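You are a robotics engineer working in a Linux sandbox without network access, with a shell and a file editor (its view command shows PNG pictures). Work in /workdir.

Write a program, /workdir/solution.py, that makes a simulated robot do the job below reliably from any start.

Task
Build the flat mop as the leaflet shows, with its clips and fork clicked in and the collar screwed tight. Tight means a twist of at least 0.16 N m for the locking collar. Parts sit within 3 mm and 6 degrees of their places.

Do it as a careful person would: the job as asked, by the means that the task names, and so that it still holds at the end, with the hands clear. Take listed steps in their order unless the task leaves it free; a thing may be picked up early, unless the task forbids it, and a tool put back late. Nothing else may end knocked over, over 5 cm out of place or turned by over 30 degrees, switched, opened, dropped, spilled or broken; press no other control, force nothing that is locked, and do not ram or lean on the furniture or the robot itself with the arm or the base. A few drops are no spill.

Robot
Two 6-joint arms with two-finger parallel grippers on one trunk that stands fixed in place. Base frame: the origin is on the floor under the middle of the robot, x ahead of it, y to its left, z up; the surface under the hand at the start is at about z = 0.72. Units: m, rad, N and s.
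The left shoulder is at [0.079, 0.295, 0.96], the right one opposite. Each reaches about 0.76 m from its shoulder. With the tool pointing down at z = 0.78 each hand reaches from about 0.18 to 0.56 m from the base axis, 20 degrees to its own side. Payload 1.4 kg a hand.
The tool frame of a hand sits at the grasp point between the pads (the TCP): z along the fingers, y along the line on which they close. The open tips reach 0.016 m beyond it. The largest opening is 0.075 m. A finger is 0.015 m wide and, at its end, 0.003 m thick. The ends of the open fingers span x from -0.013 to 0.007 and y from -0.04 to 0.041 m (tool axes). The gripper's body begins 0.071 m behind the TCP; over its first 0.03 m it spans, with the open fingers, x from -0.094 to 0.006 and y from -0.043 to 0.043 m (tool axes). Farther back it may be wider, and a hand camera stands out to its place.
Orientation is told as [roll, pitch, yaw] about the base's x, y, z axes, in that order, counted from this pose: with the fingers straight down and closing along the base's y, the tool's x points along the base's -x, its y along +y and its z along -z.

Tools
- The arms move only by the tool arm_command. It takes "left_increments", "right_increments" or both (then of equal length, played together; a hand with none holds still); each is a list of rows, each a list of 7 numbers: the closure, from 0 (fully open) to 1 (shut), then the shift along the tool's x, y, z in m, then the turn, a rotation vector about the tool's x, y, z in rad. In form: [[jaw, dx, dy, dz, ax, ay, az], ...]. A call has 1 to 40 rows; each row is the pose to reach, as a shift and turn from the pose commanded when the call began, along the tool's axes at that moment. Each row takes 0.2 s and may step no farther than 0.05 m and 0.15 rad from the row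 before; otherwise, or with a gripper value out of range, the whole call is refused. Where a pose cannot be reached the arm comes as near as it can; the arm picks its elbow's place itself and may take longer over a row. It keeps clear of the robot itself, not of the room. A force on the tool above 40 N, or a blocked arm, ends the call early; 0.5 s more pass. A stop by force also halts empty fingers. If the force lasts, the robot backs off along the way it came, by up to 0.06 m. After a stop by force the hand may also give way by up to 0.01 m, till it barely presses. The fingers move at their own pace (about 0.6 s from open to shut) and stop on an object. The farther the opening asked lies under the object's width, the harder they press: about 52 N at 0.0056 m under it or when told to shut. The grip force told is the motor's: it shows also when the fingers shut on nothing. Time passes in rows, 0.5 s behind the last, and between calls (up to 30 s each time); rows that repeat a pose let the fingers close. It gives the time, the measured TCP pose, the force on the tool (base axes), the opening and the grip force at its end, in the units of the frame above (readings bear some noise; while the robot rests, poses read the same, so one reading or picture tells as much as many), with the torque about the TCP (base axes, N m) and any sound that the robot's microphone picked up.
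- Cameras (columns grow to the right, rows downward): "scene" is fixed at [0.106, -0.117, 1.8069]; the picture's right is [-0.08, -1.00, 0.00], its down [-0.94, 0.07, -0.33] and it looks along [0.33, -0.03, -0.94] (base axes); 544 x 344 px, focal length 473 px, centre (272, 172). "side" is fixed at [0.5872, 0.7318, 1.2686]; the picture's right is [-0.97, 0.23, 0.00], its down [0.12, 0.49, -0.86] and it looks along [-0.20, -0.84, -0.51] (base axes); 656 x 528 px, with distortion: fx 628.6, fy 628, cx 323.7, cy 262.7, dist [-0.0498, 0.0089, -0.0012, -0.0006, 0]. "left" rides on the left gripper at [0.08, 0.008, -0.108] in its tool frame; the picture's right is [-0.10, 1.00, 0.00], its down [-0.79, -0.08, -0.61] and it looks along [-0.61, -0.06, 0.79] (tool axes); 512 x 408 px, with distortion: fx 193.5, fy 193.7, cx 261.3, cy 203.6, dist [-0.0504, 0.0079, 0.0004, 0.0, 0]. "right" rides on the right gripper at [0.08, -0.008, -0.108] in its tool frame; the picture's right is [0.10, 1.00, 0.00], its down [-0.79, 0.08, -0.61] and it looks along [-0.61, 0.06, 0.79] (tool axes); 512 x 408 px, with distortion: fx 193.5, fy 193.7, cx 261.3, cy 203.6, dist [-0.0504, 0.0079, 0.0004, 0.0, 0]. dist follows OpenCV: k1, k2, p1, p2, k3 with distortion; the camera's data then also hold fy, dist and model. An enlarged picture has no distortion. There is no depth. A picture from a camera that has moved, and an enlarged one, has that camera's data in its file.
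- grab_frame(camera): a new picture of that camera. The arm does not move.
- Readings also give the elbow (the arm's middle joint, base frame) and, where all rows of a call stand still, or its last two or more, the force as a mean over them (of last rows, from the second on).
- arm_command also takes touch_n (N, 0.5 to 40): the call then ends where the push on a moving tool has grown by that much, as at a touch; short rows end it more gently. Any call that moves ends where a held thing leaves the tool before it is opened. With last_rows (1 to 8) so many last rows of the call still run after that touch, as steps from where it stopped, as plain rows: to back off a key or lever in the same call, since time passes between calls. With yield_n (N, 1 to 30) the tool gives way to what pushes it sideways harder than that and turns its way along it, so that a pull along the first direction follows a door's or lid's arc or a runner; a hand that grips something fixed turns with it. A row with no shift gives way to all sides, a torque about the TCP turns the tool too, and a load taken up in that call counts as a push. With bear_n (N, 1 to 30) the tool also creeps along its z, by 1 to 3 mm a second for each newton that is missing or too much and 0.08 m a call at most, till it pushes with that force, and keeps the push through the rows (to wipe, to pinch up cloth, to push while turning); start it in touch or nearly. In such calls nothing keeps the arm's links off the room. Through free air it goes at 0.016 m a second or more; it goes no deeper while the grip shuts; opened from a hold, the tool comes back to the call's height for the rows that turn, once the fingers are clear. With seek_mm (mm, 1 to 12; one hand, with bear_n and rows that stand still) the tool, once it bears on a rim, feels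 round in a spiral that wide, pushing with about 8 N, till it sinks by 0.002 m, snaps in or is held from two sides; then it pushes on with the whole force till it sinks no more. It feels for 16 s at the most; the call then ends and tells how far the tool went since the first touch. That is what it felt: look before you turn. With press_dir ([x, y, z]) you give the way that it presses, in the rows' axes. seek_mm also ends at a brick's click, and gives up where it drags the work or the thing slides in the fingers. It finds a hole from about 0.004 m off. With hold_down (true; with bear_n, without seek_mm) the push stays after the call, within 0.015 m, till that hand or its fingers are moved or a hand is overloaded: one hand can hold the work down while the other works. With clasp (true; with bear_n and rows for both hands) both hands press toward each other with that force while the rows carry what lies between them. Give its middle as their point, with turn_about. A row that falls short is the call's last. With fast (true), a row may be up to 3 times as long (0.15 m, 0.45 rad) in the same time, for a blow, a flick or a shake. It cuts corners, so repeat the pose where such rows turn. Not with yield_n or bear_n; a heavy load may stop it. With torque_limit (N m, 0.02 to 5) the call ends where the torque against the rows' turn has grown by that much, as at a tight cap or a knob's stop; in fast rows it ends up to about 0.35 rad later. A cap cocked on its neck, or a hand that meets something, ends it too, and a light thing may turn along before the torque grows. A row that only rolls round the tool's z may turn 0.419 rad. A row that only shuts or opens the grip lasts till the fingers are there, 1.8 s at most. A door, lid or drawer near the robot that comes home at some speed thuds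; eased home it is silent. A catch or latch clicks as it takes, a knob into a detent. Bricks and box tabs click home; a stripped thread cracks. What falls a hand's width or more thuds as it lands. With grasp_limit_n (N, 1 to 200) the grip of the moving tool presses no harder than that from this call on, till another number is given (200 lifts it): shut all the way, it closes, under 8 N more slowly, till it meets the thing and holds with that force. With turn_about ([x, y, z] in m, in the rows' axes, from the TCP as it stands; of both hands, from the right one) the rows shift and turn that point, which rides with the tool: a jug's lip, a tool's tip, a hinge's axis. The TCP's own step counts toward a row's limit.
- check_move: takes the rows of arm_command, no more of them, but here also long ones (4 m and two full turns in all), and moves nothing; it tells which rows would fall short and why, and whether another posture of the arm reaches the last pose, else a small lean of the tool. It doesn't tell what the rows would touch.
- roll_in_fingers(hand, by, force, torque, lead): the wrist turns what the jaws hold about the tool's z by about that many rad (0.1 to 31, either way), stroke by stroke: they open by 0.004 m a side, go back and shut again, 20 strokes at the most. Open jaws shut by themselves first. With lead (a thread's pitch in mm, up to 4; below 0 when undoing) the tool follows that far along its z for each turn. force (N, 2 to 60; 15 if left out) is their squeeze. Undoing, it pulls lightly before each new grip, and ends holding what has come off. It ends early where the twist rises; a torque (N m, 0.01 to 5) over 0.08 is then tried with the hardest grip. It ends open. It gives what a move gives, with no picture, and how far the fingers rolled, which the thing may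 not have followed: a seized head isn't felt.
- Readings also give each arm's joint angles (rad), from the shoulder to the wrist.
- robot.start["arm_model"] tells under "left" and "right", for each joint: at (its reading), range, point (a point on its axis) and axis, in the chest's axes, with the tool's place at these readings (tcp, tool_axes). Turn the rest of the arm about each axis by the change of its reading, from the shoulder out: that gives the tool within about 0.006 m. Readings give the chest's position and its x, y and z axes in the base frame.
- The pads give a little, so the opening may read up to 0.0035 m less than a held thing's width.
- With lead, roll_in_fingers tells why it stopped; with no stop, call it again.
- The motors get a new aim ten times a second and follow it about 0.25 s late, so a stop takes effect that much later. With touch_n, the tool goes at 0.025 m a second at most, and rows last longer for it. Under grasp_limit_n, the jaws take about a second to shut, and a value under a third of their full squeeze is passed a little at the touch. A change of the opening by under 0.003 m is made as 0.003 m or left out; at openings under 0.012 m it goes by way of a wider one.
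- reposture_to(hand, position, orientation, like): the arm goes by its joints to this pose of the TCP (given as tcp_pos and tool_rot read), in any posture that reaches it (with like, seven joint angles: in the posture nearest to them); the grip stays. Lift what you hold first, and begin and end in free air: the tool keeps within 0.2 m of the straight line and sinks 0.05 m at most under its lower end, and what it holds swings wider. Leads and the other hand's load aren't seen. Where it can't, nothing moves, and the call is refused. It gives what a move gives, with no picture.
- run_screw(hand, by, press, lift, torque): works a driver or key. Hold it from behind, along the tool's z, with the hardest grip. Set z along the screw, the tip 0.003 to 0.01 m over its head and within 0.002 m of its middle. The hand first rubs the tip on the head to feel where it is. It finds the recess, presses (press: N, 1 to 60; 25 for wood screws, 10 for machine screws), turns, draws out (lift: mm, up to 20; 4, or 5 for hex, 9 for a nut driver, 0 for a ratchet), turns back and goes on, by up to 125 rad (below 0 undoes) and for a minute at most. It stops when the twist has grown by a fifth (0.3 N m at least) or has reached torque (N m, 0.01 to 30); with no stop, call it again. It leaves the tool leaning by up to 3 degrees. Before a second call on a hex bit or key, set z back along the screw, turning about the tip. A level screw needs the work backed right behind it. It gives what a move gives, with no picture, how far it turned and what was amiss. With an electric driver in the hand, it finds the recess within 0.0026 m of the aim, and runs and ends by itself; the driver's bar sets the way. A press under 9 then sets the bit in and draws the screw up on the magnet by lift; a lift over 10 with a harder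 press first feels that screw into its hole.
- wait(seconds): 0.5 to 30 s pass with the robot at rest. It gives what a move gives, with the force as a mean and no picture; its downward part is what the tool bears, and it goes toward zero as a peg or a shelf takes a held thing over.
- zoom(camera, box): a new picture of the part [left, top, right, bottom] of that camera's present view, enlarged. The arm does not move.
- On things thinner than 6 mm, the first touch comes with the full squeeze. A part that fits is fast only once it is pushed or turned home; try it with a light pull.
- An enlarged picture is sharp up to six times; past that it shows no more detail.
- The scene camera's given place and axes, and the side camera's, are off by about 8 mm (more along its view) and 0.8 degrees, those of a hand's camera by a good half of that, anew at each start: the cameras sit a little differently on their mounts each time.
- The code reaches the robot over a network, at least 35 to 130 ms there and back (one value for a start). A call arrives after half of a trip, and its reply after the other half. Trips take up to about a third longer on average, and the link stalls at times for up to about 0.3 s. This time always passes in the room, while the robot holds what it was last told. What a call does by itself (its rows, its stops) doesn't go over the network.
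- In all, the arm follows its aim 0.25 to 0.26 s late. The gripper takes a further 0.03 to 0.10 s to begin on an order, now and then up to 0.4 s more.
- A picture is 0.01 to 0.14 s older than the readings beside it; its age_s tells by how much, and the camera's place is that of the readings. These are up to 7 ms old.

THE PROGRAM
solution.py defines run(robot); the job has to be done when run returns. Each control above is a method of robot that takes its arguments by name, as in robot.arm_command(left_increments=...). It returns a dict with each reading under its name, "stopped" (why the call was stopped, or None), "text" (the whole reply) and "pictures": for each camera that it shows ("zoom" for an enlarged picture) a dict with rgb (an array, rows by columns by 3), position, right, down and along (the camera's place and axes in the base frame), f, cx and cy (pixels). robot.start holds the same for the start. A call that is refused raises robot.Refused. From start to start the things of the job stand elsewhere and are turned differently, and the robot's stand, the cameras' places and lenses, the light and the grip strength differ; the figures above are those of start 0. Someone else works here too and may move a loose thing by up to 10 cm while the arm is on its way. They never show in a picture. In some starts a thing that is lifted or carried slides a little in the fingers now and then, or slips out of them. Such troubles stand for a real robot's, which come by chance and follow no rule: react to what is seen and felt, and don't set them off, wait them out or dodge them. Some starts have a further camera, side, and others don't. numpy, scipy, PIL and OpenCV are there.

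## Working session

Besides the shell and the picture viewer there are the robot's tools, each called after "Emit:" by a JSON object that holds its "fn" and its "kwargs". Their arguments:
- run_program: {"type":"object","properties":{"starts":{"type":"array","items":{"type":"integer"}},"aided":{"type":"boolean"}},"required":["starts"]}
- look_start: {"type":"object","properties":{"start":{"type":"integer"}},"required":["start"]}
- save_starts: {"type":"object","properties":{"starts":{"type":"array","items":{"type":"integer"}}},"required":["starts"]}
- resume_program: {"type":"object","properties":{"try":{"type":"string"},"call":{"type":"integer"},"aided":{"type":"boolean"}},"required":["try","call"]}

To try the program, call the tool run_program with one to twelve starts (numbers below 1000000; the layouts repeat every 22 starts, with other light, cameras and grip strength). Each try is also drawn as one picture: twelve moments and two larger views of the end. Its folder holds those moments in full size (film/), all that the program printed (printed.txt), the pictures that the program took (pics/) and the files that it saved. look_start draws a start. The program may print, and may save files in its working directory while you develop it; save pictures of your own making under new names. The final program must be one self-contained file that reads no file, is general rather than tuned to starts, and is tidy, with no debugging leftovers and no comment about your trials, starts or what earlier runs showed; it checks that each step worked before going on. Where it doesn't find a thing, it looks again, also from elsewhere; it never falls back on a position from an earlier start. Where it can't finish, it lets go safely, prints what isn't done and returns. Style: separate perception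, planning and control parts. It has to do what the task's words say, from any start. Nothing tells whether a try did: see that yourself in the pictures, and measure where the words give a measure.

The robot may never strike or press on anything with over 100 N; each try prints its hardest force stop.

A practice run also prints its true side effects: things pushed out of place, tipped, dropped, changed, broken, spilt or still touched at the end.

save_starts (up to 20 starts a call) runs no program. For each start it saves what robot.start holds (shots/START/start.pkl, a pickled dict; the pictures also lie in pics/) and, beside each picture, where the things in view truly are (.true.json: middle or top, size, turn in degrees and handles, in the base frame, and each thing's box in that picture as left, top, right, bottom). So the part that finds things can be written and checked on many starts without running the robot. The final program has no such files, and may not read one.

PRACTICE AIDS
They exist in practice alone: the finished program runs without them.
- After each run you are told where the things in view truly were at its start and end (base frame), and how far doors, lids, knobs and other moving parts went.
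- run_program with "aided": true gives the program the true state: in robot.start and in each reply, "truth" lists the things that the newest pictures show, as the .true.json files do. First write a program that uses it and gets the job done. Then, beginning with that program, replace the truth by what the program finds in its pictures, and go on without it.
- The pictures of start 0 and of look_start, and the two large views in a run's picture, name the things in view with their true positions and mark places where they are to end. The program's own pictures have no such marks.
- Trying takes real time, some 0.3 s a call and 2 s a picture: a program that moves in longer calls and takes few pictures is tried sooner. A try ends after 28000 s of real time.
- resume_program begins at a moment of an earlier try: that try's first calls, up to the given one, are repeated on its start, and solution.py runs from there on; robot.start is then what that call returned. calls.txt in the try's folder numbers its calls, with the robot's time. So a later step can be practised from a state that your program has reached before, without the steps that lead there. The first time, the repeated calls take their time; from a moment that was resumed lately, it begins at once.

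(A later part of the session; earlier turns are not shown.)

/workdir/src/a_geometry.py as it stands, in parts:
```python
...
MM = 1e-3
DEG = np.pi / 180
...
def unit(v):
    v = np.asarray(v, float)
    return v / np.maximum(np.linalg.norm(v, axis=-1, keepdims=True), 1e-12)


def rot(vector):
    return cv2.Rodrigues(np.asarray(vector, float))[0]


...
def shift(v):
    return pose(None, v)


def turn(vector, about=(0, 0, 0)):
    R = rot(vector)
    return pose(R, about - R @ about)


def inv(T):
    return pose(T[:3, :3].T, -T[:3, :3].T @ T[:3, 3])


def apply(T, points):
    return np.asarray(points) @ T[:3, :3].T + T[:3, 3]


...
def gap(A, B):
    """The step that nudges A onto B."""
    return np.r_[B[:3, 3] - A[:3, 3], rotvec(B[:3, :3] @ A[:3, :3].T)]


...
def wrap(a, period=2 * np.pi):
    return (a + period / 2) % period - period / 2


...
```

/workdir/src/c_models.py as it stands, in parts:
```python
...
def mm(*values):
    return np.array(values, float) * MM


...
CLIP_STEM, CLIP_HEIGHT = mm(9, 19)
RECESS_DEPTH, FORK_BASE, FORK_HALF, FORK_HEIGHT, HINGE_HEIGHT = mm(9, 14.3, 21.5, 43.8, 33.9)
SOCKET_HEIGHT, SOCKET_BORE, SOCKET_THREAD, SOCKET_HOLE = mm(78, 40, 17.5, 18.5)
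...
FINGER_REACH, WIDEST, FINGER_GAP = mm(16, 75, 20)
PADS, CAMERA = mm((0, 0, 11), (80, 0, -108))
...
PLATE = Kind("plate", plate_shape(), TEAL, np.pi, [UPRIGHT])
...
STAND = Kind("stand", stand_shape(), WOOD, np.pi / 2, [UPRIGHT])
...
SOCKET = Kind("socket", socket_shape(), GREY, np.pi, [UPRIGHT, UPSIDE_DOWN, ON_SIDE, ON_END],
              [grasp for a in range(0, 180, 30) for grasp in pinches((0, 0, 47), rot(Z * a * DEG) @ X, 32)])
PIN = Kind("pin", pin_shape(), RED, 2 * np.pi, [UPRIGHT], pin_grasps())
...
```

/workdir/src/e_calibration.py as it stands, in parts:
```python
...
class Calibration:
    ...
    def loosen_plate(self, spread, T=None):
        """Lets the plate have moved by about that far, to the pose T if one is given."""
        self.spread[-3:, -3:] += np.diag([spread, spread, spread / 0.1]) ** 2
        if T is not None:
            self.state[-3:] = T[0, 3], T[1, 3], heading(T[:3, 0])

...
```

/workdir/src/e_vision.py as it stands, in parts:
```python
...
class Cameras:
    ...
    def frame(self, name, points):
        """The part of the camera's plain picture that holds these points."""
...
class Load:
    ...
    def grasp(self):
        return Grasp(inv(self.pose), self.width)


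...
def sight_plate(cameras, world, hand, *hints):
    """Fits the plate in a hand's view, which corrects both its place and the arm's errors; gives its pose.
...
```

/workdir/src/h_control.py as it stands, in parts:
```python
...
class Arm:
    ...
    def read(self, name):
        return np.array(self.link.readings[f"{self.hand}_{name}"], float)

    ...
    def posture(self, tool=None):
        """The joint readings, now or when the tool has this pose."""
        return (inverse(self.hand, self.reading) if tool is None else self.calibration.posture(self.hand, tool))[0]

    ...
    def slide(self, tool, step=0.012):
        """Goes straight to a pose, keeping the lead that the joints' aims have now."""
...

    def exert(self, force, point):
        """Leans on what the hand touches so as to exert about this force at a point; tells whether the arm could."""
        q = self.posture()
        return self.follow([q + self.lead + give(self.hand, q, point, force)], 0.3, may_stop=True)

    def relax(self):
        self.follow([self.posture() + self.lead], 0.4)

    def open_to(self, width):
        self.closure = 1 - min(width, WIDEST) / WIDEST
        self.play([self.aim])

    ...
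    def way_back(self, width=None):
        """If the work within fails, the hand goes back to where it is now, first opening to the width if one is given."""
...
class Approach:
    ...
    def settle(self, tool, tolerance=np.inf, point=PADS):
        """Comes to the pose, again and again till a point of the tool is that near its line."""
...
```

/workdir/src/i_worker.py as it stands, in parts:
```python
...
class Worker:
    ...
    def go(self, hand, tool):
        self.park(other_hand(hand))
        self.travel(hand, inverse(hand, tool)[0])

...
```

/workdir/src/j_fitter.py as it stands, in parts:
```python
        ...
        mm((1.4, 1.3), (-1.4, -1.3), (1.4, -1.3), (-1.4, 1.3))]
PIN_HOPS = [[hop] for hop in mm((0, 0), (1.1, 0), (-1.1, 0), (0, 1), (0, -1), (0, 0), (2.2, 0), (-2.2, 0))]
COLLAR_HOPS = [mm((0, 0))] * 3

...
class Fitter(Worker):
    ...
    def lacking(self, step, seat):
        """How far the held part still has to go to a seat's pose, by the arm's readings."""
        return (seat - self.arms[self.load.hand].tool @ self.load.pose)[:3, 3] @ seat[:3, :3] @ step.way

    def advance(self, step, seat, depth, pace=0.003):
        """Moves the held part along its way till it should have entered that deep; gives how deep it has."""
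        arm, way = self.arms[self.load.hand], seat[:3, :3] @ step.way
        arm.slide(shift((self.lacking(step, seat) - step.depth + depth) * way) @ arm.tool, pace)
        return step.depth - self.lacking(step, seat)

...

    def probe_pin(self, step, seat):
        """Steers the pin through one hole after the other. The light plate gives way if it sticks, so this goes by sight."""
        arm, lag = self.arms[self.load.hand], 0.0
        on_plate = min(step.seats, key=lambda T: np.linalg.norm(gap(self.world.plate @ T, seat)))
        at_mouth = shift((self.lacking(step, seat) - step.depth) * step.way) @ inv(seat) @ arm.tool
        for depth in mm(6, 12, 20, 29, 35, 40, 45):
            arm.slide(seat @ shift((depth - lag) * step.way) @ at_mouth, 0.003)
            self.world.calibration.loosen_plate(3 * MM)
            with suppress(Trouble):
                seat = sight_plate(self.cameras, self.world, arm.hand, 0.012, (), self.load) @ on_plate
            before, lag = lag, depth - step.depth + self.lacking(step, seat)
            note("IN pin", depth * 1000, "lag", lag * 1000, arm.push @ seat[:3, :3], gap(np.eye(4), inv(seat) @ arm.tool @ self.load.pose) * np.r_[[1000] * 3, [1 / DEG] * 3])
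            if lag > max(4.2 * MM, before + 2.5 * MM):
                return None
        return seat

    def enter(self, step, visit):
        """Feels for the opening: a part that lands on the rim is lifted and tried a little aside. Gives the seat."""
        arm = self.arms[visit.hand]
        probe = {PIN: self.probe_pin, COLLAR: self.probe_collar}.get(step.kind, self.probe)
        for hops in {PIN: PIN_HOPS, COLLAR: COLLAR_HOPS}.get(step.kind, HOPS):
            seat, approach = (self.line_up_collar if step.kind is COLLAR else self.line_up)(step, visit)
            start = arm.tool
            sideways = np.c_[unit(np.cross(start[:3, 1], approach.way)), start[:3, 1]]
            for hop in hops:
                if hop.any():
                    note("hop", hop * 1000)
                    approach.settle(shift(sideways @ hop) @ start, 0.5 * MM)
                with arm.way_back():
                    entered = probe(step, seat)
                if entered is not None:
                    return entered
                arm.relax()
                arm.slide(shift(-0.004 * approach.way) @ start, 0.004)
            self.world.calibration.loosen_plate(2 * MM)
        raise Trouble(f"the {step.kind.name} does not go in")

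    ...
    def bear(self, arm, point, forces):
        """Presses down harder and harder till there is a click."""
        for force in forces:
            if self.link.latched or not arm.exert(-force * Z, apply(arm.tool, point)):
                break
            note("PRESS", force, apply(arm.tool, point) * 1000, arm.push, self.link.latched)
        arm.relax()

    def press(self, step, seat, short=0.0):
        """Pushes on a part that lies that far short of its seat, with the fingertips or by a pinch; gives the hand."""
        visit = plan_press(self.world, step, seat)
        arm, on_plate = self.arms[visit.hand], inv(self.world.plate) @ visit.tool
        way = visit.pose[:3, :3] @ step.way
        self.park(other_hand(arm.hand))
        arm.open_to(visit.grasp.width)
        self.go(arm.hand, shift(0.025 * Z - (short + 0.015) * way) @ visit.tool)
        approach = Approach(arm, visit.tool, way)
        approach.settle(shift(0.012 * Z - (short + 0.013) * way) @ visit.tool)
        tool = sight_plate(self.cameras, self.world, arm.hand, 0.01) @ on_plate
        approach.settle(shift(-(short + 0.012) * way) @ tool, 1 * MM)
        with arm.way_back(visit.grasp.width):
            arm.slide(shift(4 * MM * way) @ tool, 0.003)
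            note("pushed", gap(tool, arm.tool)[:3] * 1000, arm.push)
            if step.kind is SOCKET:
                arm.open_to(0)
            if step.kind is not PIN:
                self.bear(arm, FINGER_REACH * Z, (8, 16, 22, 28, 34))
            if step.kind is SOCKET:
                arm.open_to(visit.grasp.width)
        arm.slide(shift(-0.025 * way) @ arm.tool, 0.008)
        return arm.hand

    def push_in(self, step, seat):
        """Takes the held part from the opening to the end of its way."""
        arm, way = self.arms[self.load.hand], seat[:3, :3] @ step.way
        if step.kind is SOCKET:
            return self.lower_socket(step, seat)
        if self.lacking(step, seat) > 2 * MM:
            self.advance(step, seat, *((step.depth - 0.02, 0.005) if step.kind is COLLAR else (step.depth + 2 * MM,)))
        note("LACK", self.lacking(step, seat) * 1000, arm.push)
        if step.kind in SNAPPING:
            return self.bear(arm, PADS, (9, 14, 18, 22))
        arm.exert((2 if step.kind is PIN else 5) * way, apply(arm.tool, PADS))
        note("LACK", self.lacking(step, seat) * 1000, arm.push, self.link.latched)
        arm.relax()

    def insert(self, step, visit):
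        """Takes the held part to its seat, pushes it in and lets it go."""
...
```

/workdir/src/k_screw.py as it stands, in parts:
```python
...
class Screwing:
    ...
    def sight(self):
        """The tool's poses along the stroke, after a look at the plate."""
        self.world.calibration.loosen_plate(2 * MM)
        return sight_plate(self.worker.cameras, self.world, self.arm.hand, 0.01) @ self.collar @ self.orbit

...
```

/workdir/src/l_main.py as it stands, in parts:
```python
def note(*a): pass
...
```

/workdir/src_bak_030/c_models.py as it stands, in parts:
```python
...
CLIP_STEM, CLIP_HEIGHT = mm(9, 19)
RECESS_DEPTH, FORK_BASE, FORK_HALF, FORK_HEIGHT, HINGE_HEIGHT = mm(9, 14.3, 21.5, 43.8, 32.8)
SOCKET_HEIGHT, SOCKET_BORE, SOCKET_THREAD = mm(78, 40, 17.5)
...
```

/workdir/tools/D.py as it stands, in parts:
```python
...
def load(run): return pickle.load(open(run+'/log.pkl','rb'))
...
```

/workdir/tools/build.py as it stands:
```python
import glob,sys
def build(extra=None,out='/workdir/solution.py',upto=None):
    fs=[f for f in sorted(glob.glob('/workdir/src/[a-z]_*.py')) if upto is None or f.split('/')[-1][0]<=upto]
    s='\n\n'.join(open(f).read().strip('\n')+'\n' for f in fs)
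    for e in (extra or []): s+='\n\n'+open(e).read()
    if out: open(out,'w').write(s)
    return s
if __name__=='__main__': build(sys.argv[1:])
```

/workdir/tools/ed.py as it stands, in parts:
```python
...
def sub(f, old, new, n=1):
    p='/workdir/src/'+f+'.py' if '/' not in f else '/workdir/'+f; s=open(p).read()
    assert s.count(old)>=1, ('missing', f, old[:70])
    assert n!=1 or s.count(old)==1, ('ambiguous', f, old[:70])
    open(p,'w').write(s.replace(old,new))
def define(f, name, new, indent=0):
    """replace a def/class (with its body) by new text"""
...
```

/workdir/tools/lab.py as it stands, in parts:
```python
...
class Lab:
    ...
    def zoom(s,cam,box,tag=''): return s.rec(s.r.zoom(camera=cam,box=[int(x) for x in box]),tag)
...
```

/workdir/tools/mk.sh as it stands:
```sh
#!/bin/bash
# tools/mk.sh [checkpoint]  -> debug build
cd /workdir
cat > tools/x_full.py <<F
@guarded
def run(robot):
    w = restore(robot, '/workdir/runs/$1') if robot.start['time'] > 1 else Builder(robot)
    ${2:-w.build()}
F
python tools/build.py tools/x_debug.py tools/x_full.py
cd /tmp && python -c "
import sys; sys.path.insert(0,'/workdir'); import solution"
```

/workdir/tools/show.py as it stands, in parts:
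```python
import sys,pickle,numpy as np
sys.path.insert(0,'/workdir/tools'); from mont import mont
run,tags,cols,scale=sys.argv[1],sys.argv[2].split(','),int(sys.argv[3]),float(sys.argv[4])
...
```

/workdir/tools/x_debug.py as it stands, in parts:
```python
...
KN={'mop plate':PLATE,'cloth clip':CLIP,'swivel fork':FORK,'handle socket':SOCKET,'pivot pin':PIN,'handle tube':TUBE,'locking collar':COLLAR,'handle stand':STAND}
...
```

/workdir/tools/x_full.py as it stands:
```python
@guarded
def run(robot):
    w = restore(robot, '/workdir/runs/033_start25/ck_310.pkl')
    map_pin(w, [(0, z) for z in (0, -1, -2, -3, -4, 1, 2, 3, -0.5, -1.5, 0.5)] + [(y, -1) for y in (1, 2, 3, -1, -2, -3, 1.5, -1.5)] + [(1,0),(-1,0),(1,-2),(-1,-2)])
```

View /tmp/v.png

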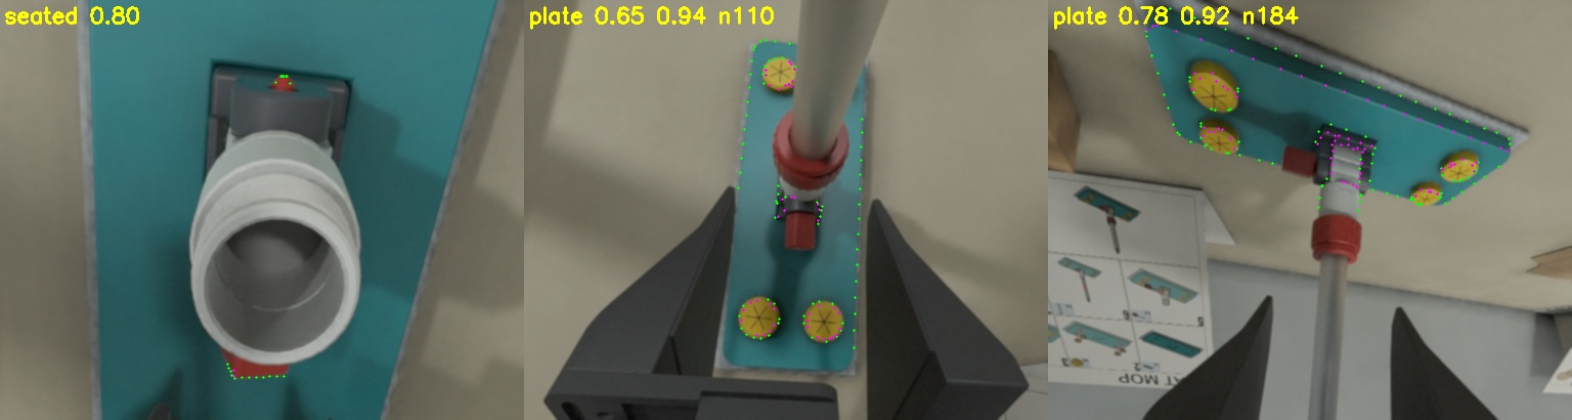

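```bash
cd /workdir; cp -r src src_bak_036; cat tools/ed.py; cat > /tmp/e.py <<'E'
import sys; sys.path.insert(0,'/workdir/tools')
from ed import *
sub('c_models', 'mm(9, 14.3, 21.5, 43.8, 33.9)', 'mm(9, 14.3, 21.5, 43.8, 32.8)')
sub('h_control', '''    def exert(self, force, point):
        """Leans on what the hand touches so as to exert about this force at a point; tells whether the arm could."""
        q = self.posture()
''', '''    def exert(self, force, point, tool=None):
        """Leans on what the hand touches, here or at a pose, with about this force at a point; tells whether it could."""
        q = self.posture(tool)
''')
sub('j_fitter', '''PIN_HOPS = [[hop] for hop in mm((0, 0), (1.1, 0), (-1.1, 0), (0, 1), (0, -1), (0, 0), (2.2, 0), (-2.2, 0))]
''', '''PIN_HOPS = [[hop] for hop in mm((0, 0), (1.5, 0), (-1.5, 0), (0, 1.5), (0, -1.5), (3, 0), (0, 0), (-3, 0))]
STRIDE, MOST_FEED = 4 * MM, 3.0
''')
define('j_fitter', 'probe_pin', '''
def feed(self, arm, plate, home, way):
    """Moves the tool along a way to a pose, both in the plate's frame; gives the plate's pose and what is left to go.

    The push grows while the tool lags. The light plate gives way to a little more, so each stride is checked by sight.
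    """
    force, left = 0.0, (home - inv(plate) @ arm.tool)[:3, 3] @ way
    while left > 0 and force < MOST_FEED:
        arm.exert(force * plate[:3, :3] @ way, apply(arm.tool, PADS), plate @ shift((STRIDE - left) * way) @ home)
        self.world.calibration.loosen_plate(3 * MM)
        with suppress(Trouble):
            plate = sight_plate(self.cameras, self.world, arm.hand, 0.012, (), self.load)
        before, left = left, (home - inv(plate) @ arm.tool)[:3, 3] @ way
        note("FEED", force, "left", left * 1000, arm.push @ plate[:3, :3], gap(home, inv(plate) @ arm.tool) * np.r_[[1000] * 3, [1 / DEG] * 3])
        force = max(force + (1 - (before - left) / STRIDE), 0)
    return plate, left

def probe_pin(self, step, seat):
    """Feeds the pin through one hole after the other; gives the seat's pose if it gets through the last."""
    arm = self.arms[self.load.hand]
    on_plate = min(step.seats, key=lambda T: np.linalg.norm(gap(self.world.plate @ T, seat)))
    home = on_plate @ shift(self.lacking(step, seat) * step.way) @ inv(seat) @ arm.tool
    plate, left = self.feed(arm, seat @ inv(on_plate), home, on_plate[:3, :3] @ step.way)
    return plate @ on_plate if left < 4 * MM else None
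''', 4)
sub('j_fitter', '''            start = arm.tool
            sideways = np.c_[unit(np.cross(start[:3, 1], approach.way)), start[:3, 1]]
''', '''            start = arm.tool
            across = start[:3, 1] * np.copysign(1, start[:3, 1] @ seat[:3, 1])
            sideways = np.c_[unit(np.cross(across, approach.way)), across]
''')
sub('j_fitter', '''        tool = sight_plate(self.cameras, self.world, arm.hand, 0.01) @ on_plate
        approach.settle(shift(-(short + 0.012) * way) @ tool, 1 * MM)
        with arm.way_back(visit.grasp.width):
            arm.slide(shift(4 * MM * way) @ tool, 0.003)
            note("pushed", gap(tool, arm.tool)[:3] * 1000, arm.push)
            if step.kind is SOCKET:
                arm.open_to(0)
            if step.kind is not PIN:
                self.bear(arm, FINGER_REACH * Z, (8, 16, 22, 28, 34))
            if step.kind is SOCKET:
                arm.open_to(visit.grasp.width)
        arm.slide''', '''        plate = sight_plate(self.cameras, self.world, arm.hand, 0.01)
        approach.settle(shift(-(short + 0.012) * way) @ plate @ on_plate, 1 * MM)
        with arm.way_back(visit.grasp.width):
            if step.kind is PIN:
                self.feed(arm, plate, shift(2 * MM * way @ plate[:3, :3]) @ on_plate, way @ plate[:3, :3])
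                arm.relax()
            else:
                arm.slide(shift(4 * MM * way) @ plate @ on_plate, 0.003)
                arm.open_to(0 if step.kind is SOCKET else visit.grasp.width)
                self.bear(arm, FINGER_REACH * Z, (8, 16, 22, 28, 34))
                arm.open_to(visit.grasp.width)
        arm.slide''')
sub('j_fitter', '''        if self.lacking(step, seat) > 2 * MM:
            self.advance(''', '''        if step.kind is not PIN:
            self.advance(''')
E
python /tmp/e.py; grep -n "def push_in" -A16 src/j_fitter.py
```

```text
import re
def sub(f, old, new, n=1):
    p='/workdir/src/'+f+'.py' if '/' not in f else '/workdir/'+f; s=open(p).read()
    assert s.count(old)>=1, ('missing', f, old[:70])
    assert n!=1 or s.count(old)==1, ('ambiguous', f, old[:70])
    open(p,'w').write(s.replace(old,new))
def define(f, name, new, indent=0):
    """replace a def/class (with its body) by new text"""
    p='/workdir/src/'+f+'.py' if '/' not in f else '/workdir/'+f; L=open(p).read().split('\n'); pre=' '*indent
    idx=[i for i,l in enumerate(L) if re.match(pre+r'(def|class) '+name+r'\b',l)]
    assert len(idx)==1,(f,name,idx)
    i=idx[0]; j=i+1
    while j<len(L) and (not L[j].strip() or L[j].startswith(pre+' ')): j+=1
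    while not L[j-1].strip(): j-=1
    if not new.strip():
        while j<len(L) and not L[j].strip(): j+=1
        L[i:j]=[]
    else: L[i:j]=new.strip('\n').split('\n')
    open(p,'w').write('\n'.join(L))
212:    def push_in(self, step, seat):
213-        """Takes the held part from the opening to the end of its way."""
214-        arm, way = self.arms[self.load.hand], seat[:3, :3] @ step.way
215-        if step.kind is SOCKET:
216-            return self.lower_socket(step, seat)
217-        if step.kind is not PIN:
218-            self.advance(step, seat, *((step.depth - 0.02, 0.005) if step.kind is COLLAR else (step.depth + 2 * MM,)))
219-        note("LACK", self.lacking(step, seat) * 1000, arm.push)
220-        if step.kind in SNAPPING:
221-            return self.bear(arm, PADS, (9, 14, 18, 22))
222-        arm.exert((2 if step.kind is PIN else 5) * way, apply(arm.tool, PADS))
223-        note("LACK", self.lacking(step, seat) * 1000, arm.push, self.link.latched)
224-        arm.relax()
225-
226-    def insert(self, step, visit):
227-        """Takes the held part to its seat, pushes it in and lets it go."""
228-        arm = self.arms[visit.hand]
```

```bash
cd /workdir; python - <<'E'
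import re,sys,textwrap
sys.path.insert(0,'/workdir/tools')
from ed import *
p='src/j_fitter.py'; s=open(p).read()
a=s.index('def feed(self'); b=s.index('    def enter(self')
s=s[:a]+textwrap.indent(s[a:b],'    ')+s[b:]
open(p,'w').write(s)
sub('j_fitter','''        if step.kind is not PIN:
            self.advance(step, seat, *((''','''        if step.kind is not PIN and self.lacking(step, seat) > 2 * MM:
            self.advance(step, seat, *((''')
E
sed -n 118,150p src/j_fitter.py
cat >> tools/x_debug.py <<'E'
def verdict(w):
    d = {}
    for cam, pts in (('scene', None),):
        r = w.link.robot.zoom(camera=cam, box=w.cameras.frame(cam, pts))
        for t in r.get('truth', []):
            if 'size' in t and t['name'] in KN: d.setdefault(KN[t['name']], []).append(t)
    if PLATE not in d: return
    P = d[PLATE][0]; R = rot(Z * P['yaw'] * DEG)
    note('VERDICT', ' | '.join('%s %s y%d t%d' % (k.name[:2], np.round((np.array(t['centre']) - P['centre']) @ R * 1000).astype(int), wrap((t['yaw'] - P['yaw']) * DEG, np.pi) / DEG * bool(k.period), t['tilt']) for k, ts in d.items() if k not in (PLATE, STAND) for t in ts), 'latched', w.link.latched)
E
sed -i 's/    ${2:-w.build()}/    ${2:-w.build()}\n    verdict(w)/' tools/mk.sh
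tools/mk.sh 033_start27/ck_393.pkl 'w.bring(STEP_OF[PIN])'
```

```text
    def feed(self, arm, plate, home, way):
        """Moves the tool along a way to a pose, both in the plate's frame; gives the plate's pose and what is left to go.

        The push grows while the tool lags. The light plate gives way to a little more, so each stride is checked by sight.
        """
        force, left = 0.0, (home - inv(plate) @ arm.tool)[:3, 3] @ way
        while left > 0 and force < MOST_FEED:
            arm.exert(force * plate[:3, :3] @ way, apply(arm.tool, PADS), plate @ shift((STRIDE - left) * way) @ home)
            self.world.calibration.loosen_plate(3 * MM)
            with suppress(Trouble):
                plate = sight_plate(self.cameras, self.world, arm.hand, 0.012, (), self.load)
            before, left = left, (home - inv(plate) @ arm.tool)[:3, 3] @ way
            note("FEED", force, "left", left * 1000, arm.push @ plate[:3, :3], gap(home, inv(plate) @ arm.tool) * np.r_[[1000] * 3, [1 / DEG] * 3])
            force = max(force + (1 - (before - left) / STRIDE), 0)
        return plate, left

    def probe_pin(self, step, seat):
        """Feeds the pin through one hole after the other; gives the seat's pose if it gets through the last."""
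        arm = self.arms[self.load.hand]
        on_plate = min(step.seats, key=lambda T: np.linalg.norm(gap(self.world.plate @ T, seat)))
        home = on_plate @ shift(self.lacking(step, seat) * step.way) @ inv(seat) @ arm.tool
        plate, left = self.feed(arm, seat @ inv(on_plate), home, on_plate[:3, :3] @ step.way)
        return plate @ on_plate if left < 4 * MM else None

    def enter(self, step, visit):
        """Feels for the opening: a part that lands on the rim is lifted and tried a little aside. Gives the seat."""
        arm = self.arms[visit.hand]
        probe = {PIN: self.probe_pin, COLLAR: self.probe_collar}.get(step.kind, self.probe)
        for hops in {PIN: PIN_HOPS, COLLAR: COLLAR_HOPS}.get(step.kind, HOPS):
            seat, approach = (self.line_up_collar if step.kind is COLLAR else self.line_up)(step, visit)
            start = arm.tool
            across = start[:3, 1] * np.copysign(1, start[:3, 1] @ seat[:3, 1])
```

Emit:
{"fn": "resume_program", "kwargs": {"try": "033_start27", "call": 393, "aided": true}}

```text
start 27: the program ran to its end; ended at 667 s after 0 calls; force stops 0; side effects: fm pin is still touched; picture: runs/037_start27/film.png
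truly, at the start (base frame, m): mop plate middle [0.41, -0.107, 0.729], turned -168.0 degrees; handle socket middle [0.645, -0.304, 0.759], turned -56.0 degrees; pivot pin middle [0.614, -0.088, 0.728], turned -143.0 degrees; handle tube middle [0.481, -0.281, 0.834], turned -56.0 degrees; cloth clip middle [0.5, 0.135, 0.73], turned -147.0 degrees; cloth clip middle [0.541, 0.057, 0.73], turned 12.0 degrees; cloth clip middle [0.621, 0.058, 0.73], turned -107.0 degrees; cloth clip middle [0.575, 0.198, 0.73], turned -5.0 degrees; swivel fork middle [0.367, 0.061, 0.736], turned 71.0 degrees; locking collar middle [0.305, -0.238, 0.733], turned -25.0 degrees; brown card box right back ear middle [0.422, 0.578, 0.721], turned to 0.0 degrees (shut 90.0, open 0.0); brown card box right lid wing middle [0.432, 0.471, 0.721], turned to 0.0 degrees (shut 90.0, open 0.0); handle stand middle [0.481, -0.281, 0.745], turned -56.0 degrees; brown card box right side middle [0.422, 0.687, 0.721], turned to 0.0 degrees (shut 90.0, open 0.0); brown card box lid middle [0.533, 0.474, 0.721], turned to 0.0 degrees (shut 90.0, open 0.0); brown card box back wall middle [0.533, 0.578, 0.721], turned to -0.0 degrees (shut 90.0, open 0.0)
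truly, at the end (base frame, m): mop plate middle [0.412, -0.111, 0.729], turned -168.0 degrees; handle socket middle [0.412, -0.111, 0.783], turned 14.0 degrees; pivot pin middle [0.611, -0.089, 0.748], turned -144.0 degrees; handle tube middle [0.481, -0.281, 0.834], turned -56.0 degrees; cloth clip middle [0.5, -0.069, 0.739], turned -74.0 degrees; cloth clip middle [0.51, -0.113, 0.739], turned -53.0 degrees; cloth clip middle [0.324, -0.153, 0.739], turned -172.0 degrees; cloth clip middle [0.315, -0.108, 0.739], turned 160.0 degrees; swivel fork middle [0.412, -0.111, 0.751], turned 13.0 degrees; locking collar middle [0.305, -0.238, 0.733], turned -25.0 degrees; handle stand middle [0.481, -0.281, 0.745], turned -56.0 degrees; leaflet middle [0.815, -0.378, 0.853], turned -90.0 degrees; brown card box right lid wing middle [0.432, 0.471, 0.721], turned to 0.0 degrees (shut 90.0, open 0.0); brown card box right back ear middle [0.422, 0.578, 0.721], turned to 0.0 degrees (shut 90.0, open 0.0); brown card box lid flap middle [0.533, 0.375, 0.721], turned to 0.0 degrees (shut 90.0, open 0.0); brown card box lid middle [0.533, 0.474, 0.721], turned to 0.0 degrees (shut 90.0, open 0.0)
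truly, parts that move: brown card box right back ear turns from 90 (shut) to 0 (open) degrees: 0 at the start, 0 to 0 on the way, 0 at the end; brown card box right lid wing turns from 90 (shut) to 0 (open) degrees: 0 at the start, 0 to 0 on the way, 0 at the end; brown card box right side turns from 90 (shut) to 0 (open) degrees: 0 at the start, 0 to 0 on the way, 0 at the end; brown card box lid turns from 90 (shut) to 0 (open) degrees: 0 at the start, 0 to 0 on the way, 0 at the end; brown card box back wall turns from 90 (shut) to 0 (open) degrees: -0 at the start, -0 to -0 on the way, -0 at the end; brown card box lid flap turns from 90 (shut) to 0 (open) degrees: 0 at the start, 0 to 0 on the way, 0 at the end
ended: FileNotFoundError(2, 'No such file or directory')
```

```bash
cd /workdir; ls runs/033_start27/ck_*; cat tools/mk.sh | tail -8; tools/mk.sh 033_start27/ck_394.pkl 'w.bring(STEP_OF[PIN])'; ls runs/033_start27/ck_394.pkl runs/031_start10/ck_* runs/031_start11/ck_* | tr '\n' ' '
```

```text
runs/033_start27/ck_053.pkl
runs/033_start27/ck_065.pkl
runs/033_start27/ck_082.pkl
runs/033_start27/ck_115.pkl
runs/033_start27/ck_131.pkl
runs/033_start27/ck_147.pkl
runs/033_start27/ck_213.pkl
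runs/033_start27/ck_229.pkl
runs/033_start27/ck_255.pkl
runs/033_start27/ck_294.pkl
runs/033_start27/ck_337.pkl
runs/033_start27/ck_351.pkl
runs/033_start27/ck_381.pkl
runs/033_start27/ck_394.pkl
runs/033_start27/ck_508.pkl
runs/033_start27/ck_524.pkl
runs/033_start27/ck_601.pkl
runs/033_start27/ck_615.pkl
runs/033_start27/ck_635.pkl
runs/033_start27/ck_672.pkl
runs/033_start27/ck_721.pkl
def run(robot):
    w = restore(robot, '/workdir/runs/$1') if robot.start['time'] > 1 else Builder(robot)
    ${2:-w.build()}
    verdict(w)
F
python tools/build.py tools/x_debug.py tools/x_full.py
cd /tmp && python -c "
import sys; sys.path.insert(0,'/workdir'); import solution"
runs/031_start10/ck_069.pkl runs/031_start10/ck_105.pkl runs/031_start10/ck_110.pkl runs/031_start10/ck_140.pkl runs/031_start10/ck_159.pkl runs/031_start10/ck_172.pkl runs/031_start10/ck_201.pkl runs/031_start10/ck_213.pkl runs/031_start10/ck_261.pkl runs/031_start10/ck_264.pkl runs/031_start10/ck_294.pkl runs/031_start10/ck_330.pkl runs/031_start10/ck_381.pkl runs/031_start10/ck_420.pkl runs/031_start10/ck_438.pkl runs/031_start10/ck_451.pkl runs/031_start10/ck_469.pkl runs/031_start10/ck_483.pkl runs/031_start10/ck_569.pkl runs/031_start10/ck_582.pkl runs/031_start10/ck_604.pkl runs/031_start10/ck_643.pkl runs/031_start10/ck_777.pkl runs/031_start10/ck_793.pkl runs/031_start10/ck_893.pkl runs/031_start11/ck_052.pkl runs/031_start11/ck_064.pkl runs/031_start11/ck_099.pkl runs/031_start11/ck_115.pkl runs/031_start11/ck_169.pkl runs/031_start11/ck_204.pkl runs/031_start11/ck_224.pkl runs/031_start11/ck_278.pkl runs/031_start11/ck_304.pkl runs/031_start11/ck_337.pkl runs/031_start11/ck_362.pkl runs/031_start11/ck_374.pkl runs/031_start11/ck_392.pkl runs/031_start11/ck_403.pkl runs/031_start11/ck_467.pkl runs/031_start11/ck_480.pkl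 runs/031_start11/ck_514.pkl runs/031_start11/ck_548.pkl runs/031_start11/ck_568.pkl runs/033_start27/ck_394.pkl 
```

Emit:
{"fn": "resume_program", "kwargs": {"try": "033_start27", "call": 393, "aided": true}}

```text
start 27: the program ran to its end; ended at 863 s after 173 calls; force stops 0; side effects: none; picture: runs/038_start27/film.png
truly, at the start (base frame, m): mop plate middle [0.41, -0.107, 0.729], turned -168.0 degrees; handle socket middle [0.645, -0.304, 0.759], turned -56.0 degrees; pivot pin middle [0.614, -0.088, 0.728], turned -143.0 degrees; handle tube middle [0.481, -0.281, 0.834], turned -56.0 degrees; cloth clip middle [0.5, 0.135, 0.73], turned -147.0 degrees; cloth clip middle [0.541, 0.057, 0.73], turned 12.0 degrees; cloth clip middle [0.621, 0.058, 0.73], turned -107.0 degrees; cloth clip middle [0.575, 0.198, 0.73], turned -5.0 degrees; swivel fork middle [0.367, 0.061, 0.736], turned 71.0 degrees; locking collar middle [0.305, -0.238, 0.733], turned -25.0 degrees; brown card box right back ear middle [0.422, 0.578, 0.721], turned to 0.0 degrees (shut 90.0, open 0.0); brown card box right lid wing middle [0.432, 0.471, 0.721], turned to 0.0 degrees (shut 90.0, open 0.0); handle stand middle [0.481, -0.281, 0.745], turned -56.0 degrees; brown card box right side middle [0.422, 0.687, 0.721], turned to 0.0 degrees (shut 90.0, open 0.0); brown card box lid middle [0.533, 0.474, 0.721], turned to 0.0 degrees (shut 90.0, open 0.0); brown card box back wall middle [0.533, 0.578, 0.721], turned to -0.0 degrees (shut 90.0, open 0.0)
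truly, at the end (base frame, m): mop plate middle [0.437, -0.107, 0.729], turned -168.0 degrees; handle socket middle [0.438, -0.107, 0.783], turned 13.0 degrees; pivot pin middle [0.427, -0.11, 0.762], turned -166.0 degrees; handle tube middle [0.481, -0.281, 0.834], turned -56.0 degrees; cloth clip middle [0.525, -0.065, 0.739], turned -74.0 degrees; cloth clip middle [0.535, -0.109, 0.739], turned -52.0 degrees; cloth clip middle [0.349, -0.15, 0.739], turned -172.0 degrees; cloth clip middle [0.339, -0.105, 0.739], turned 160.0 degrees; swivel fork middle [0.437, -0.107, 0.751], turned 14.0 degrees; locking collar middle [0.305, -0.238, 0.733], turned -25.0 degrees; handle stand middle [0.481, -0.281, 0.745], turned -56.0 degrees; brown card box right lid wing middle [0.432, 0.471, 0.721], turned to 0.0 degrees (shut 90.0, open 0.0); brown card box right back ear middle [0.422, 0.578, 0.721], turned to 0.0 degrees (shut 90.0, open 0.0); brown card box lid flap middle [0.533, 0.375, 0.721], turned to 0.0 degrees (shut 90.0, open 0.0); brown card box lid middle [0.533, 0.474, 0.721], turned to 0.0 degrees (shut 90.0, open 0.0)
truly, parts that move: brown card box right back ear turns from 90 (shut) to 0 (open) degrees: 0 at the start, 0 to 0 on the way, 0 at the end; brown card box right lid wing turns from 90 (shut) to 0 (open) degrees: 0 at the start, 0 to 0 on the way, 0 at the end; brown card box right side turns from 90 (shut) to 0 (open) degrees: 0 at the start, 0 to 0 on the way, 0 at the end; brown card box lid turns from 90 (shut) to 0 (open) degrees: 0 at the start, 0 to 0 on the way, 0 at the end; brown card box back wall turns from 90 (shut) to 0 (open) degrees: -0 at the start, -0 to -0 on the way, -0 at the end; brown card box lid flap turns from 90 (shut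) to 0 (open) degrees: 0 at the start, 0 to 0 on the way, 0 at the end
```

```bash
cd /workdir; grep "FEED\|line \|hop\|SEATED\|LACK\|VERD\|TROUB\|Error\|END" runs/038_start27/log.txt | sed 's/ [0-9]*s\]/]/; s/  */ /g; s/\[ /[/g' | cut -c1-250
```

```text
[399] line 0 [-11.21 -1.59 -10.14] [1.84 -1.06 -0.36]
[405] line 1 [-1.34 -0.63 0.67] [0.24 0.27 0.18]
[409] line 2 [-0.47 -0.43 0.66] [-0.05 0.35 -0.14]
[411] FEED 0.000 left 45.935 [1.69 0.27 -0.7 ] [-45.94 0.24 0.04 -0.07 0.19 0.01]
[413] FEED 0 left 40.851 [1.83 0.43 0.2 ] [-40.85 0.5 0.41 0.13 0.12 -0.28]
[415] FEED 0 left 37.899 [1.57 0.19 -0.3 ] [-37.9 0.1 0.73 0.04 0.31 -0.11]
[417] FEED 0.262 left 33.739 [1.12 -0.03 -1. ] [-33.74 -0.05 0.47 0.18 0.23 -0.14]
[419] FEED 0.222 left 28.963 [1.24 0.05 -0.1 ] [-28.96 -0.39 -0.18 0.34 0.06 -0.24]
[421] FEED 0.028 left 24.356 [2.01 0.81 0.31] [-24.36 0.16 0.15 0.23 0.32 -0.24]
[423] FEED 0 left 20.931 [0.96 -0.3 0.3 ] [-20.93 0.57 -0.22 0.14 0.49 -0.23]
[425] FEED 0.144 left 16.374 [-0.25 0.26 0. ] [-16.37 0.16 -0.23 0.07 0.24 -0.24]
[427] FEED 0.004 left 12.734 [1.81 0.85 -0.4 ] [-12.73 -0.12 -0.5 0.18 0.46 -0.21]
[429] FEED 0.095 left 9.240 [1.69 -0.25 -0.5 ] [-9.24 -0.38 -0.67 0.31 0.36 -0.13]
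[431] FEED 0.221 left 6.687 [1.98 0.2 -0.2 ] [-6.69 0.28 -0.96 0.34 0.35 -0.1 ]
[433] FEED 0.583 left 6.375 [3.63 -0.24 -1.7 ] [-6.37 0.04 -0.32 0.14 0.69 0.22]
[435] FEED 1.505 left 6.145 [3.41 -0.8 -0.4 ] [-6.15 -0.02 -0.15 0.2 0.82 0.33]
[437] FEED 2.447 left 5.643 [1.27 -0.78 1.3 ] [-5.64 0.15 -0.8 0.31 -0.48 0.01]
[444] line 0 [-18.5 -2.52 -7.73] [2.94 -0.29 -0.37]
[448] line 1 [-0.98 0.51 0.13] [-0.02 0.07 0.33]
[448] hop [1.5 0. ]
[452] FEED 0.000 left 46.757 [1.68 -0.25 -0. ] [-46.76 -0.69 0.3 0.33 0.1 -0.27]
[454] FEED 0 left 42.215 [1.36 1.14 -0.1 ] [-42.22 -1.41 0.4 0.33 0.06 -0.29]
[456] FEED 0 left 41.493 [3.34 0.32 -2.3 ] [-41.49 -1.35 -0.08 0.14 0.31 -0.18]
[458] FEED 0.819 left 41.056 [3.18 0.56 -2.3 ] [-41.06 -1.37 0.41 -0.13 0.72 -0.01]
[460] FEED 1.710 left 41.054 [4.41 0.62 -3.31] [-41.05 -1.64 0.96 -0.24 0.92 0.39]
[462] FEED 2.710 left 37.164 [0.67 -0.24 0.3 ] [-37.16 -1.63 1.66 0.21 -0.64 0.74]
[464] FEED 2.737 left 27.186 [1.96 0.11 1.9 ] [-27.19 -1.25 0.83 0.53 -1.12 0.01]
[466] FEED 1.243 left 18.932 [1.91 1.86 0.7 ] [-18.93 -1.02 0.97 0.17 -0.78 -0.01]
[468] FEED 0.179 left 13.225 [1.14 0.08 -0.1 ] [-13.22 -0.5 0.23 0.3 -0.38 -0.14]
[470] FEED 0 left 9.854 [-0.35 -0.23 -0.8 ] [-9.85 -0.27 0.44 -0.1 0.01 -0.27]
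[472] FEED 0.157 left 6.817 [1.59 0.29 -0.3 ] [-6.82 -0.91 0.47 -0.05 0.04 -0.23]
[474] FEED 0.398 left 6.599 [3.3 0.67 -2. ] [-6.6 -1.21 1.04 -0.14 0.45 0.16]
[476] FEED 1.344 left 6.397 [4. 1.14 -2.6 ] [-6.4 -1.1 1.3 -0.19 0.74 0.17]
[478] FEED 2.293 left 6.231 [4.31 0.67 -1.7 ] [-6.23 -1.06 1.13 0.08 0.28 0.08]
[485] line 0 [-27.91 -4.44 -7.54] [2.55 -0.48 -0.72]
[489] line 1 [0.97 0.16 0.37] [-0.15 0.05 0.25]
[489] hop [-1.5 0. ]
[494] FEED 0.000 left 45.354 [1.74 1.08 -0.4 ] [-45.35 -0.61 -0.54 0.13 0.08 -0.16]
[496] FEED 0 left 41.506 [1.94 0.02 -0.5 ] [-41.51 -1.13 -1.18 0.07 0.12 -0.17]
[498] FEED 0.038 left 38.415 [2.37 0.15 0.9 ] [-38.42 -1.03 -0.92 0. 0.64 0.05]
[500] FEED 0.265 left 35.873 [0.89 -1.19 -0. ] [-35.87 -0.77 -1.15 0.3 0.45 0.11]
[502] FEED 0.630 left 32.261 [2.22 1.39 0.1 ] [-32.26 -0.58 -1.9 0.4 0.14 0.02]
[504] FEED 0.727 left 30.684 [1.49 -0.7 0.4 ] [-30.68 -0.82 -1.03 0.14 0.51 0.32]
[506] FEED 1.333 left 27.830 [2.77 0.57 0.3 ] [-27.83 -0.68 -1.83 0.31 0.28 0.07]
[508] FEED 1.619 left 24.616 [1.39 -0.17 1.2 ] [-24.62 -0.69 -1.55 0.06 0.46 0.34]
[510] FEED 1.816 left 21.402 [2.04 -0.51 0.7 ] [-21.4 -0.69 -1.97 0.37 0.29 0.13]
[512] FEED 2.012 left 17.383 [2.16 0.59 1.4 ] [-17.38 -0.35 -2.29 0.25 0.17 -0.05]
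[514] FEED 2.007 left 16.048 [2.45 -0.5 1.6 ] [-16.05 -0.36 -2.24 0.22 0.27 -0.2 ]
[516] FEED 2.673 left 15.155 [1.59 0.28 2.4 ] [-15.15 -0.2 -2.61 0.15 -0.37 -0.46]
[523] line 0 [-36.45 -0.85 -7.17] [2.45 -0.53 -0.14]
[526] line 1 [0.53 -0.02 0.14] [0.15 0.76 0.09]
[526] hop [0. 1.5]
[530] FEED 0.000 left 46.405 [2.61 -0.25 0.2 ] [-46.41 -1.29 -0.29 0.07 0.17 -0.16]
[532] FEED 0.038 left 42.279 [0.96 0.21 -1.2 ] [-42.28 -0.72 0.67 0.03 0.04 0.13]
[534] FEED 0.006 left 39.504 [1.51 0.4 -0.6 ] [-39.5 -1.41 -0.16 -0.1 0.26 0.02]
[536] FEED 0.313 left 34.061 [1.7 -0.16 -0.8 ] [-34.06 -1.14 0.15 -0.04 -0.03 -0.14]
[538] FEED 0 left 31.007 [2.12 0.37 -0.3 ] [-31.01 -1.26 -0.14 -0.23 0.15 0.21]
[540] FEED 0.236 left 27.163 [1.19 1.28 -0.2 ] [-27.16 -1.39 0.21 -0.24 0.08 0.06]
[542] FEED 0.275 left 22.889 [1.81 0.33 -0.5 ] [-22.89 -1.23 -0.16 -0.16 0.1 0.13]
[544] FEED 0.207 left 19.575 [2.35 0.93 -0.2 ] [-19.58 -1.39 0.17 -0.17 0.07 0.05]
[546] FEED 0.378 left 15.706 [1.63 0.47 -0.2 ] [-15.71 -1.35 0.3 -0.31 0.24 0.07]
[548] FEED 0.411 left 13.065 [0.69 -0.14 -0.5 ] [-13.07 -1.3 -0.27 -0.28 0.02 0.04]
[550] FEED 0.751 left 8.097 [1.19 -0.15 1.1 ] [-8.1 -1.31 0.04 -0.43 0.17 -0.07]
[552] FEED 0.509 left 4.386 [2.01 -0.63 0.5 ] [-4.39 -1.7 0.07 -0.21 0. -0.02]
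[554] FEED 0.581 left 1.621 [2.19 1.17 0.1 ] [-1.62 -1.49 -0.1 -0.14 0.14 0.11]
[556] FEED 0.890 left -2.766 [0.54 0.6 0.5 ] [2.77 -1.62 -0.18 0.04 -0.02 0.19]
[556] LACK -2.770 [0.4 0.7 0.5]
[557] LACK -4.189 [3. 0.8 0.7] True
[564] SEATED pin [-0.66 -0.19 -0.57 1.03 -1.22 2.04] 0.818 err [-1.6 1.7 1. ] true [0.427, -0.11, 0.762] yaw -166.0 tilt 2
[566] SEATED socket [0.14 0.21 -0.55 1.56 0.8 2.02] 0.906 err [-2.7 1. 0.3] true [0.438, -0.107, 0.783] yaw 13.0 tilt 0
[566] VERDICT so [-1 0 54] y1 t0 | pi [10 1 33] y2 t2 | tu [-7 179 105] y0 t0 | cl [-95 -23 10] y0 t0 | cl [-95 22 10] y0 t0 | cl [95 24 10] y0 t0 | cl [95 -22 10] y0 t0 | fo [0 0 22] y1 t0 | co [156 101 4] y0 t0 latched True
[566] END
```

```bash
cd /workdir; cat > /tmp/e.py <<'E'
import sys; sys.path.insert(0,'/workdir/tools')
from ed import *
sub('j_fitter', '''STRIDE, MOST_FEED = 4 * MM, 3.0
''', '''PIN_LEANS = np.array([0 * Z, Z, -Z, -Y, Y]) * 2.3 * DEG
STRIDE = 4 * MM
''')
define('j_fitter', 'feed', '''
    def feed(self, arm, plate, home, way):
        """Moves the tool along a way to a pose, both in the plate's frame; gives the plate's pose and what is left to go.

        The push grows while the tool lags. The light plate gives way to a little more, so each stride is checked by sight.
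        """
        force, left = 0.0, (home - inv(plate) @ arm.tool)[:3, 3] @ way
        while left > 0:
            arm.exert(force * plate[:3, :3] @ way, apply(arm.tool, PADS), plate @ shift((STRIDE - left) * way) @ home)
            self.world.calibration.loosen_plate(3 * MM)
            with suppress(Trouble):
                plate = sight_plate(self.cameras, self.world, arm.hand, 0.012, (), self.load)
            before, left = left, (home - inv(plate) @ arm.tool)[:3, 3] @ way
            note("FEED", force, "left", left * 1000, arm.push @ plate[:3, :3], gap(home, inv(plate) @ arm.tool) * np.r_[[1000] * 3, [1 / DEG] * 3])
            lag = 1 - (before - left) / STRIDE
            if force > (1 if lag > 0.75 else 3):
                break
            force = max(force + lag, 0)
        return plate, left
''', 4)
define('j_fitter', 'probe_pin', '''
    def probe_pin(self, step, seat):
        """Feeds the pin through the holes, leaning it another way if it misses the far one; gives the seat if it is in."""
        arm = self.arms[self.load.hand]
        on_plate = min(step.seats, key=lambda T: np.linalg.norm(gap(self.world.plate @ T, seat)))
        plate, home = seat @ inv(on_plate), shift(self.lacking(step, seat) * step.way) @ inv(seat) @ arm.tool
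        for lean in PIN_LEANS:
            leaning = on_plate @ turn(lean)
            plate, left = self.feed(arm, plate, leaning @ home, leaning[:3, :3] @ step.way)
            if not 4 * MM < left < 15 * MM:
                return plate @ on_plate if left <= 4 * MM else None
            note("lean after", lean / DEG)
            arm.relax()
            arm.slide(plate @ on_plate @ shift(-(left + 7 * MM) * step.way) @ home, 0.003)
        return None
''', 4)
E
python /tmp/e.py; tools/mk.sh 033_start27/ck_394.pkl 'w.bring(STEP_OF[PIN])'
cat > tools/pin.sh <<'E'
#!/bin/bash
grep "FEED\|line \|hop\|lean\|SEATED\|LACK\|VERD\|TROUB\|Error\|END\|plan " /workdir/runs/$1/log.txt | sed 's/ [0-9]*s\]/]/; s/  */ /g; s/\[ /[/g' | cut -c1-${2:-200}; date
E
chmod +x tools/pin.sh
```

```text
(no output)
```

Emit:
{"fn": "resume_program", "kwargs": {"try": "033_start27", "call": 393, "aided": true}}

```text
start 27: the program ran to its end; ended at 800 s after 110 calls; force stops 0; side effects: none; picture: runs/039_start27/film.png
truly, at the start (base frame, m): mop plate middle [0.41, -0.107, 0.729], turned -168.0 degrees; handle socket middle [0.645, -0.304, 0.759], turned -56.0 degrees; pivot pin middle [0.614, -0.088, 0.728], turned -143.0 degrees; handle tube middle [0.481, -0.281, 0.834], turned -56.0 degrees; cloth clip middle [0.5, 0.135, 0.73], turned -147.0 degrees; cloth clip middle [0.541, 0.057, 0.73], turned 12.0 degrees; cloth clip middle [0.621, 0.058, 0.73], turned -107.0 degrees; cloth clip middle [0.575, 0.198, 0.73], turned -5.0 degrees; swivel fork middle [0.367, 0.061, 0.736], turned 71.0 degrees; locking collar middle [0.305, -0.238, 0.733], turned -25.0 degrees; brown card box right back ear middle [0.422, 0.578, 0.721], turned to 0.0 degrees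 (shut 90.0, open 0.0); brown card box right lid wing middle [0.432, 0.471, 0.721], turned to 0.0 degrees (shut 90.0, open 0.0); handle stand middle [0.481, -0.281, 0.745], turned -56.0 degrees; brown card box right side middle [0.422, 0.687, 0.721], turned to 0.0 degrees (shut 90.0, open 0.0); brown card box lid middle [0.533, 0.474, 0.721], turned to 0.0 degrees (shut 90.0, open 0.0); brown card box back wall middle [0.533, 0.578, 0.721], turned to -0.0 degrees (shut 90.0, open 0.0)
truly, at the end (base frame, m): mop plate middle [0.42, -0.111, 0.729], turned -167.0 degrees; handle socket middle [0.42, -0.111, 0.783], turned 15.0 degrees; pivot pin middle [0.409, -0.114, 0.762], turned -165.0 degrees; handle tube middle [0.481, -0.281, 0.834], turned -56.0 degrees; cloth clip middle [0.508, -0.068, 0.739], turned -73.0 degrees; cloth clip middle [0.518, -0.113, 0.739], turned -52.0 degrees; cloth clip middle [0.332, -0.154, 0.739], turned -172.0 degrees; cloth clip middle [0.322, -0.109, 0.739], turned 160.0 degrees; swivel fork middle [0.42, -0.111, 0.751], turned 14.0 degrees; locking collar middle [0.305, -0.238, 0.733], turned -25.0 degrees; handle stand middle [0.481, -0.281, 0.745], turned -56.0 degrees; brown card box right lid wing middle [0.432, 0.471, 0.721], turned to 0.0 degrees (shut 90.0, open 0.0); brown card box right back ear middle [0.422, 0.578, 0.721], turned to 0.0 degrees (shut 90.0, open 0.0); brown card box lid flap middle [0.533, 0.375, 0.721], turned to 0.0 degrees (shut 90.0, open 0.0); brown card box lid middle [0.533, 0.474, 0.721], turned to 0.0 degrees (shut 90.0, open 0.0)
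truly, parts that move: brown card box right back ear turns from 90 (shut) to 0 (open) degrees: 0 at the start, 0 to 0 on the way, 0 at the end; brown card box right lid wing turns from 90 (shut) to 0 (open) degrees: 0 at the start, 0 to 0 on the way, 0 at the end; brown card box right side turns from 90 (shut) to 0 (open) degrees: 0 at the start, 0 to 0 on the way, 0 at the end; brown card box lid turns from 90 (shut) to 0 (open) degrees: 0 at the start, 0 to 0 on the way, 0 at the end; brown card box back wall turns from 90 (shut) to 0 (open) degrees: -0 at the start, -0 to -0 on the way, -0 at the end; brown card box lid flap turns from 90 (shut) to 0 (open) degrees: 0 at the start, 0 to 0 on the way, 0 at the end
```

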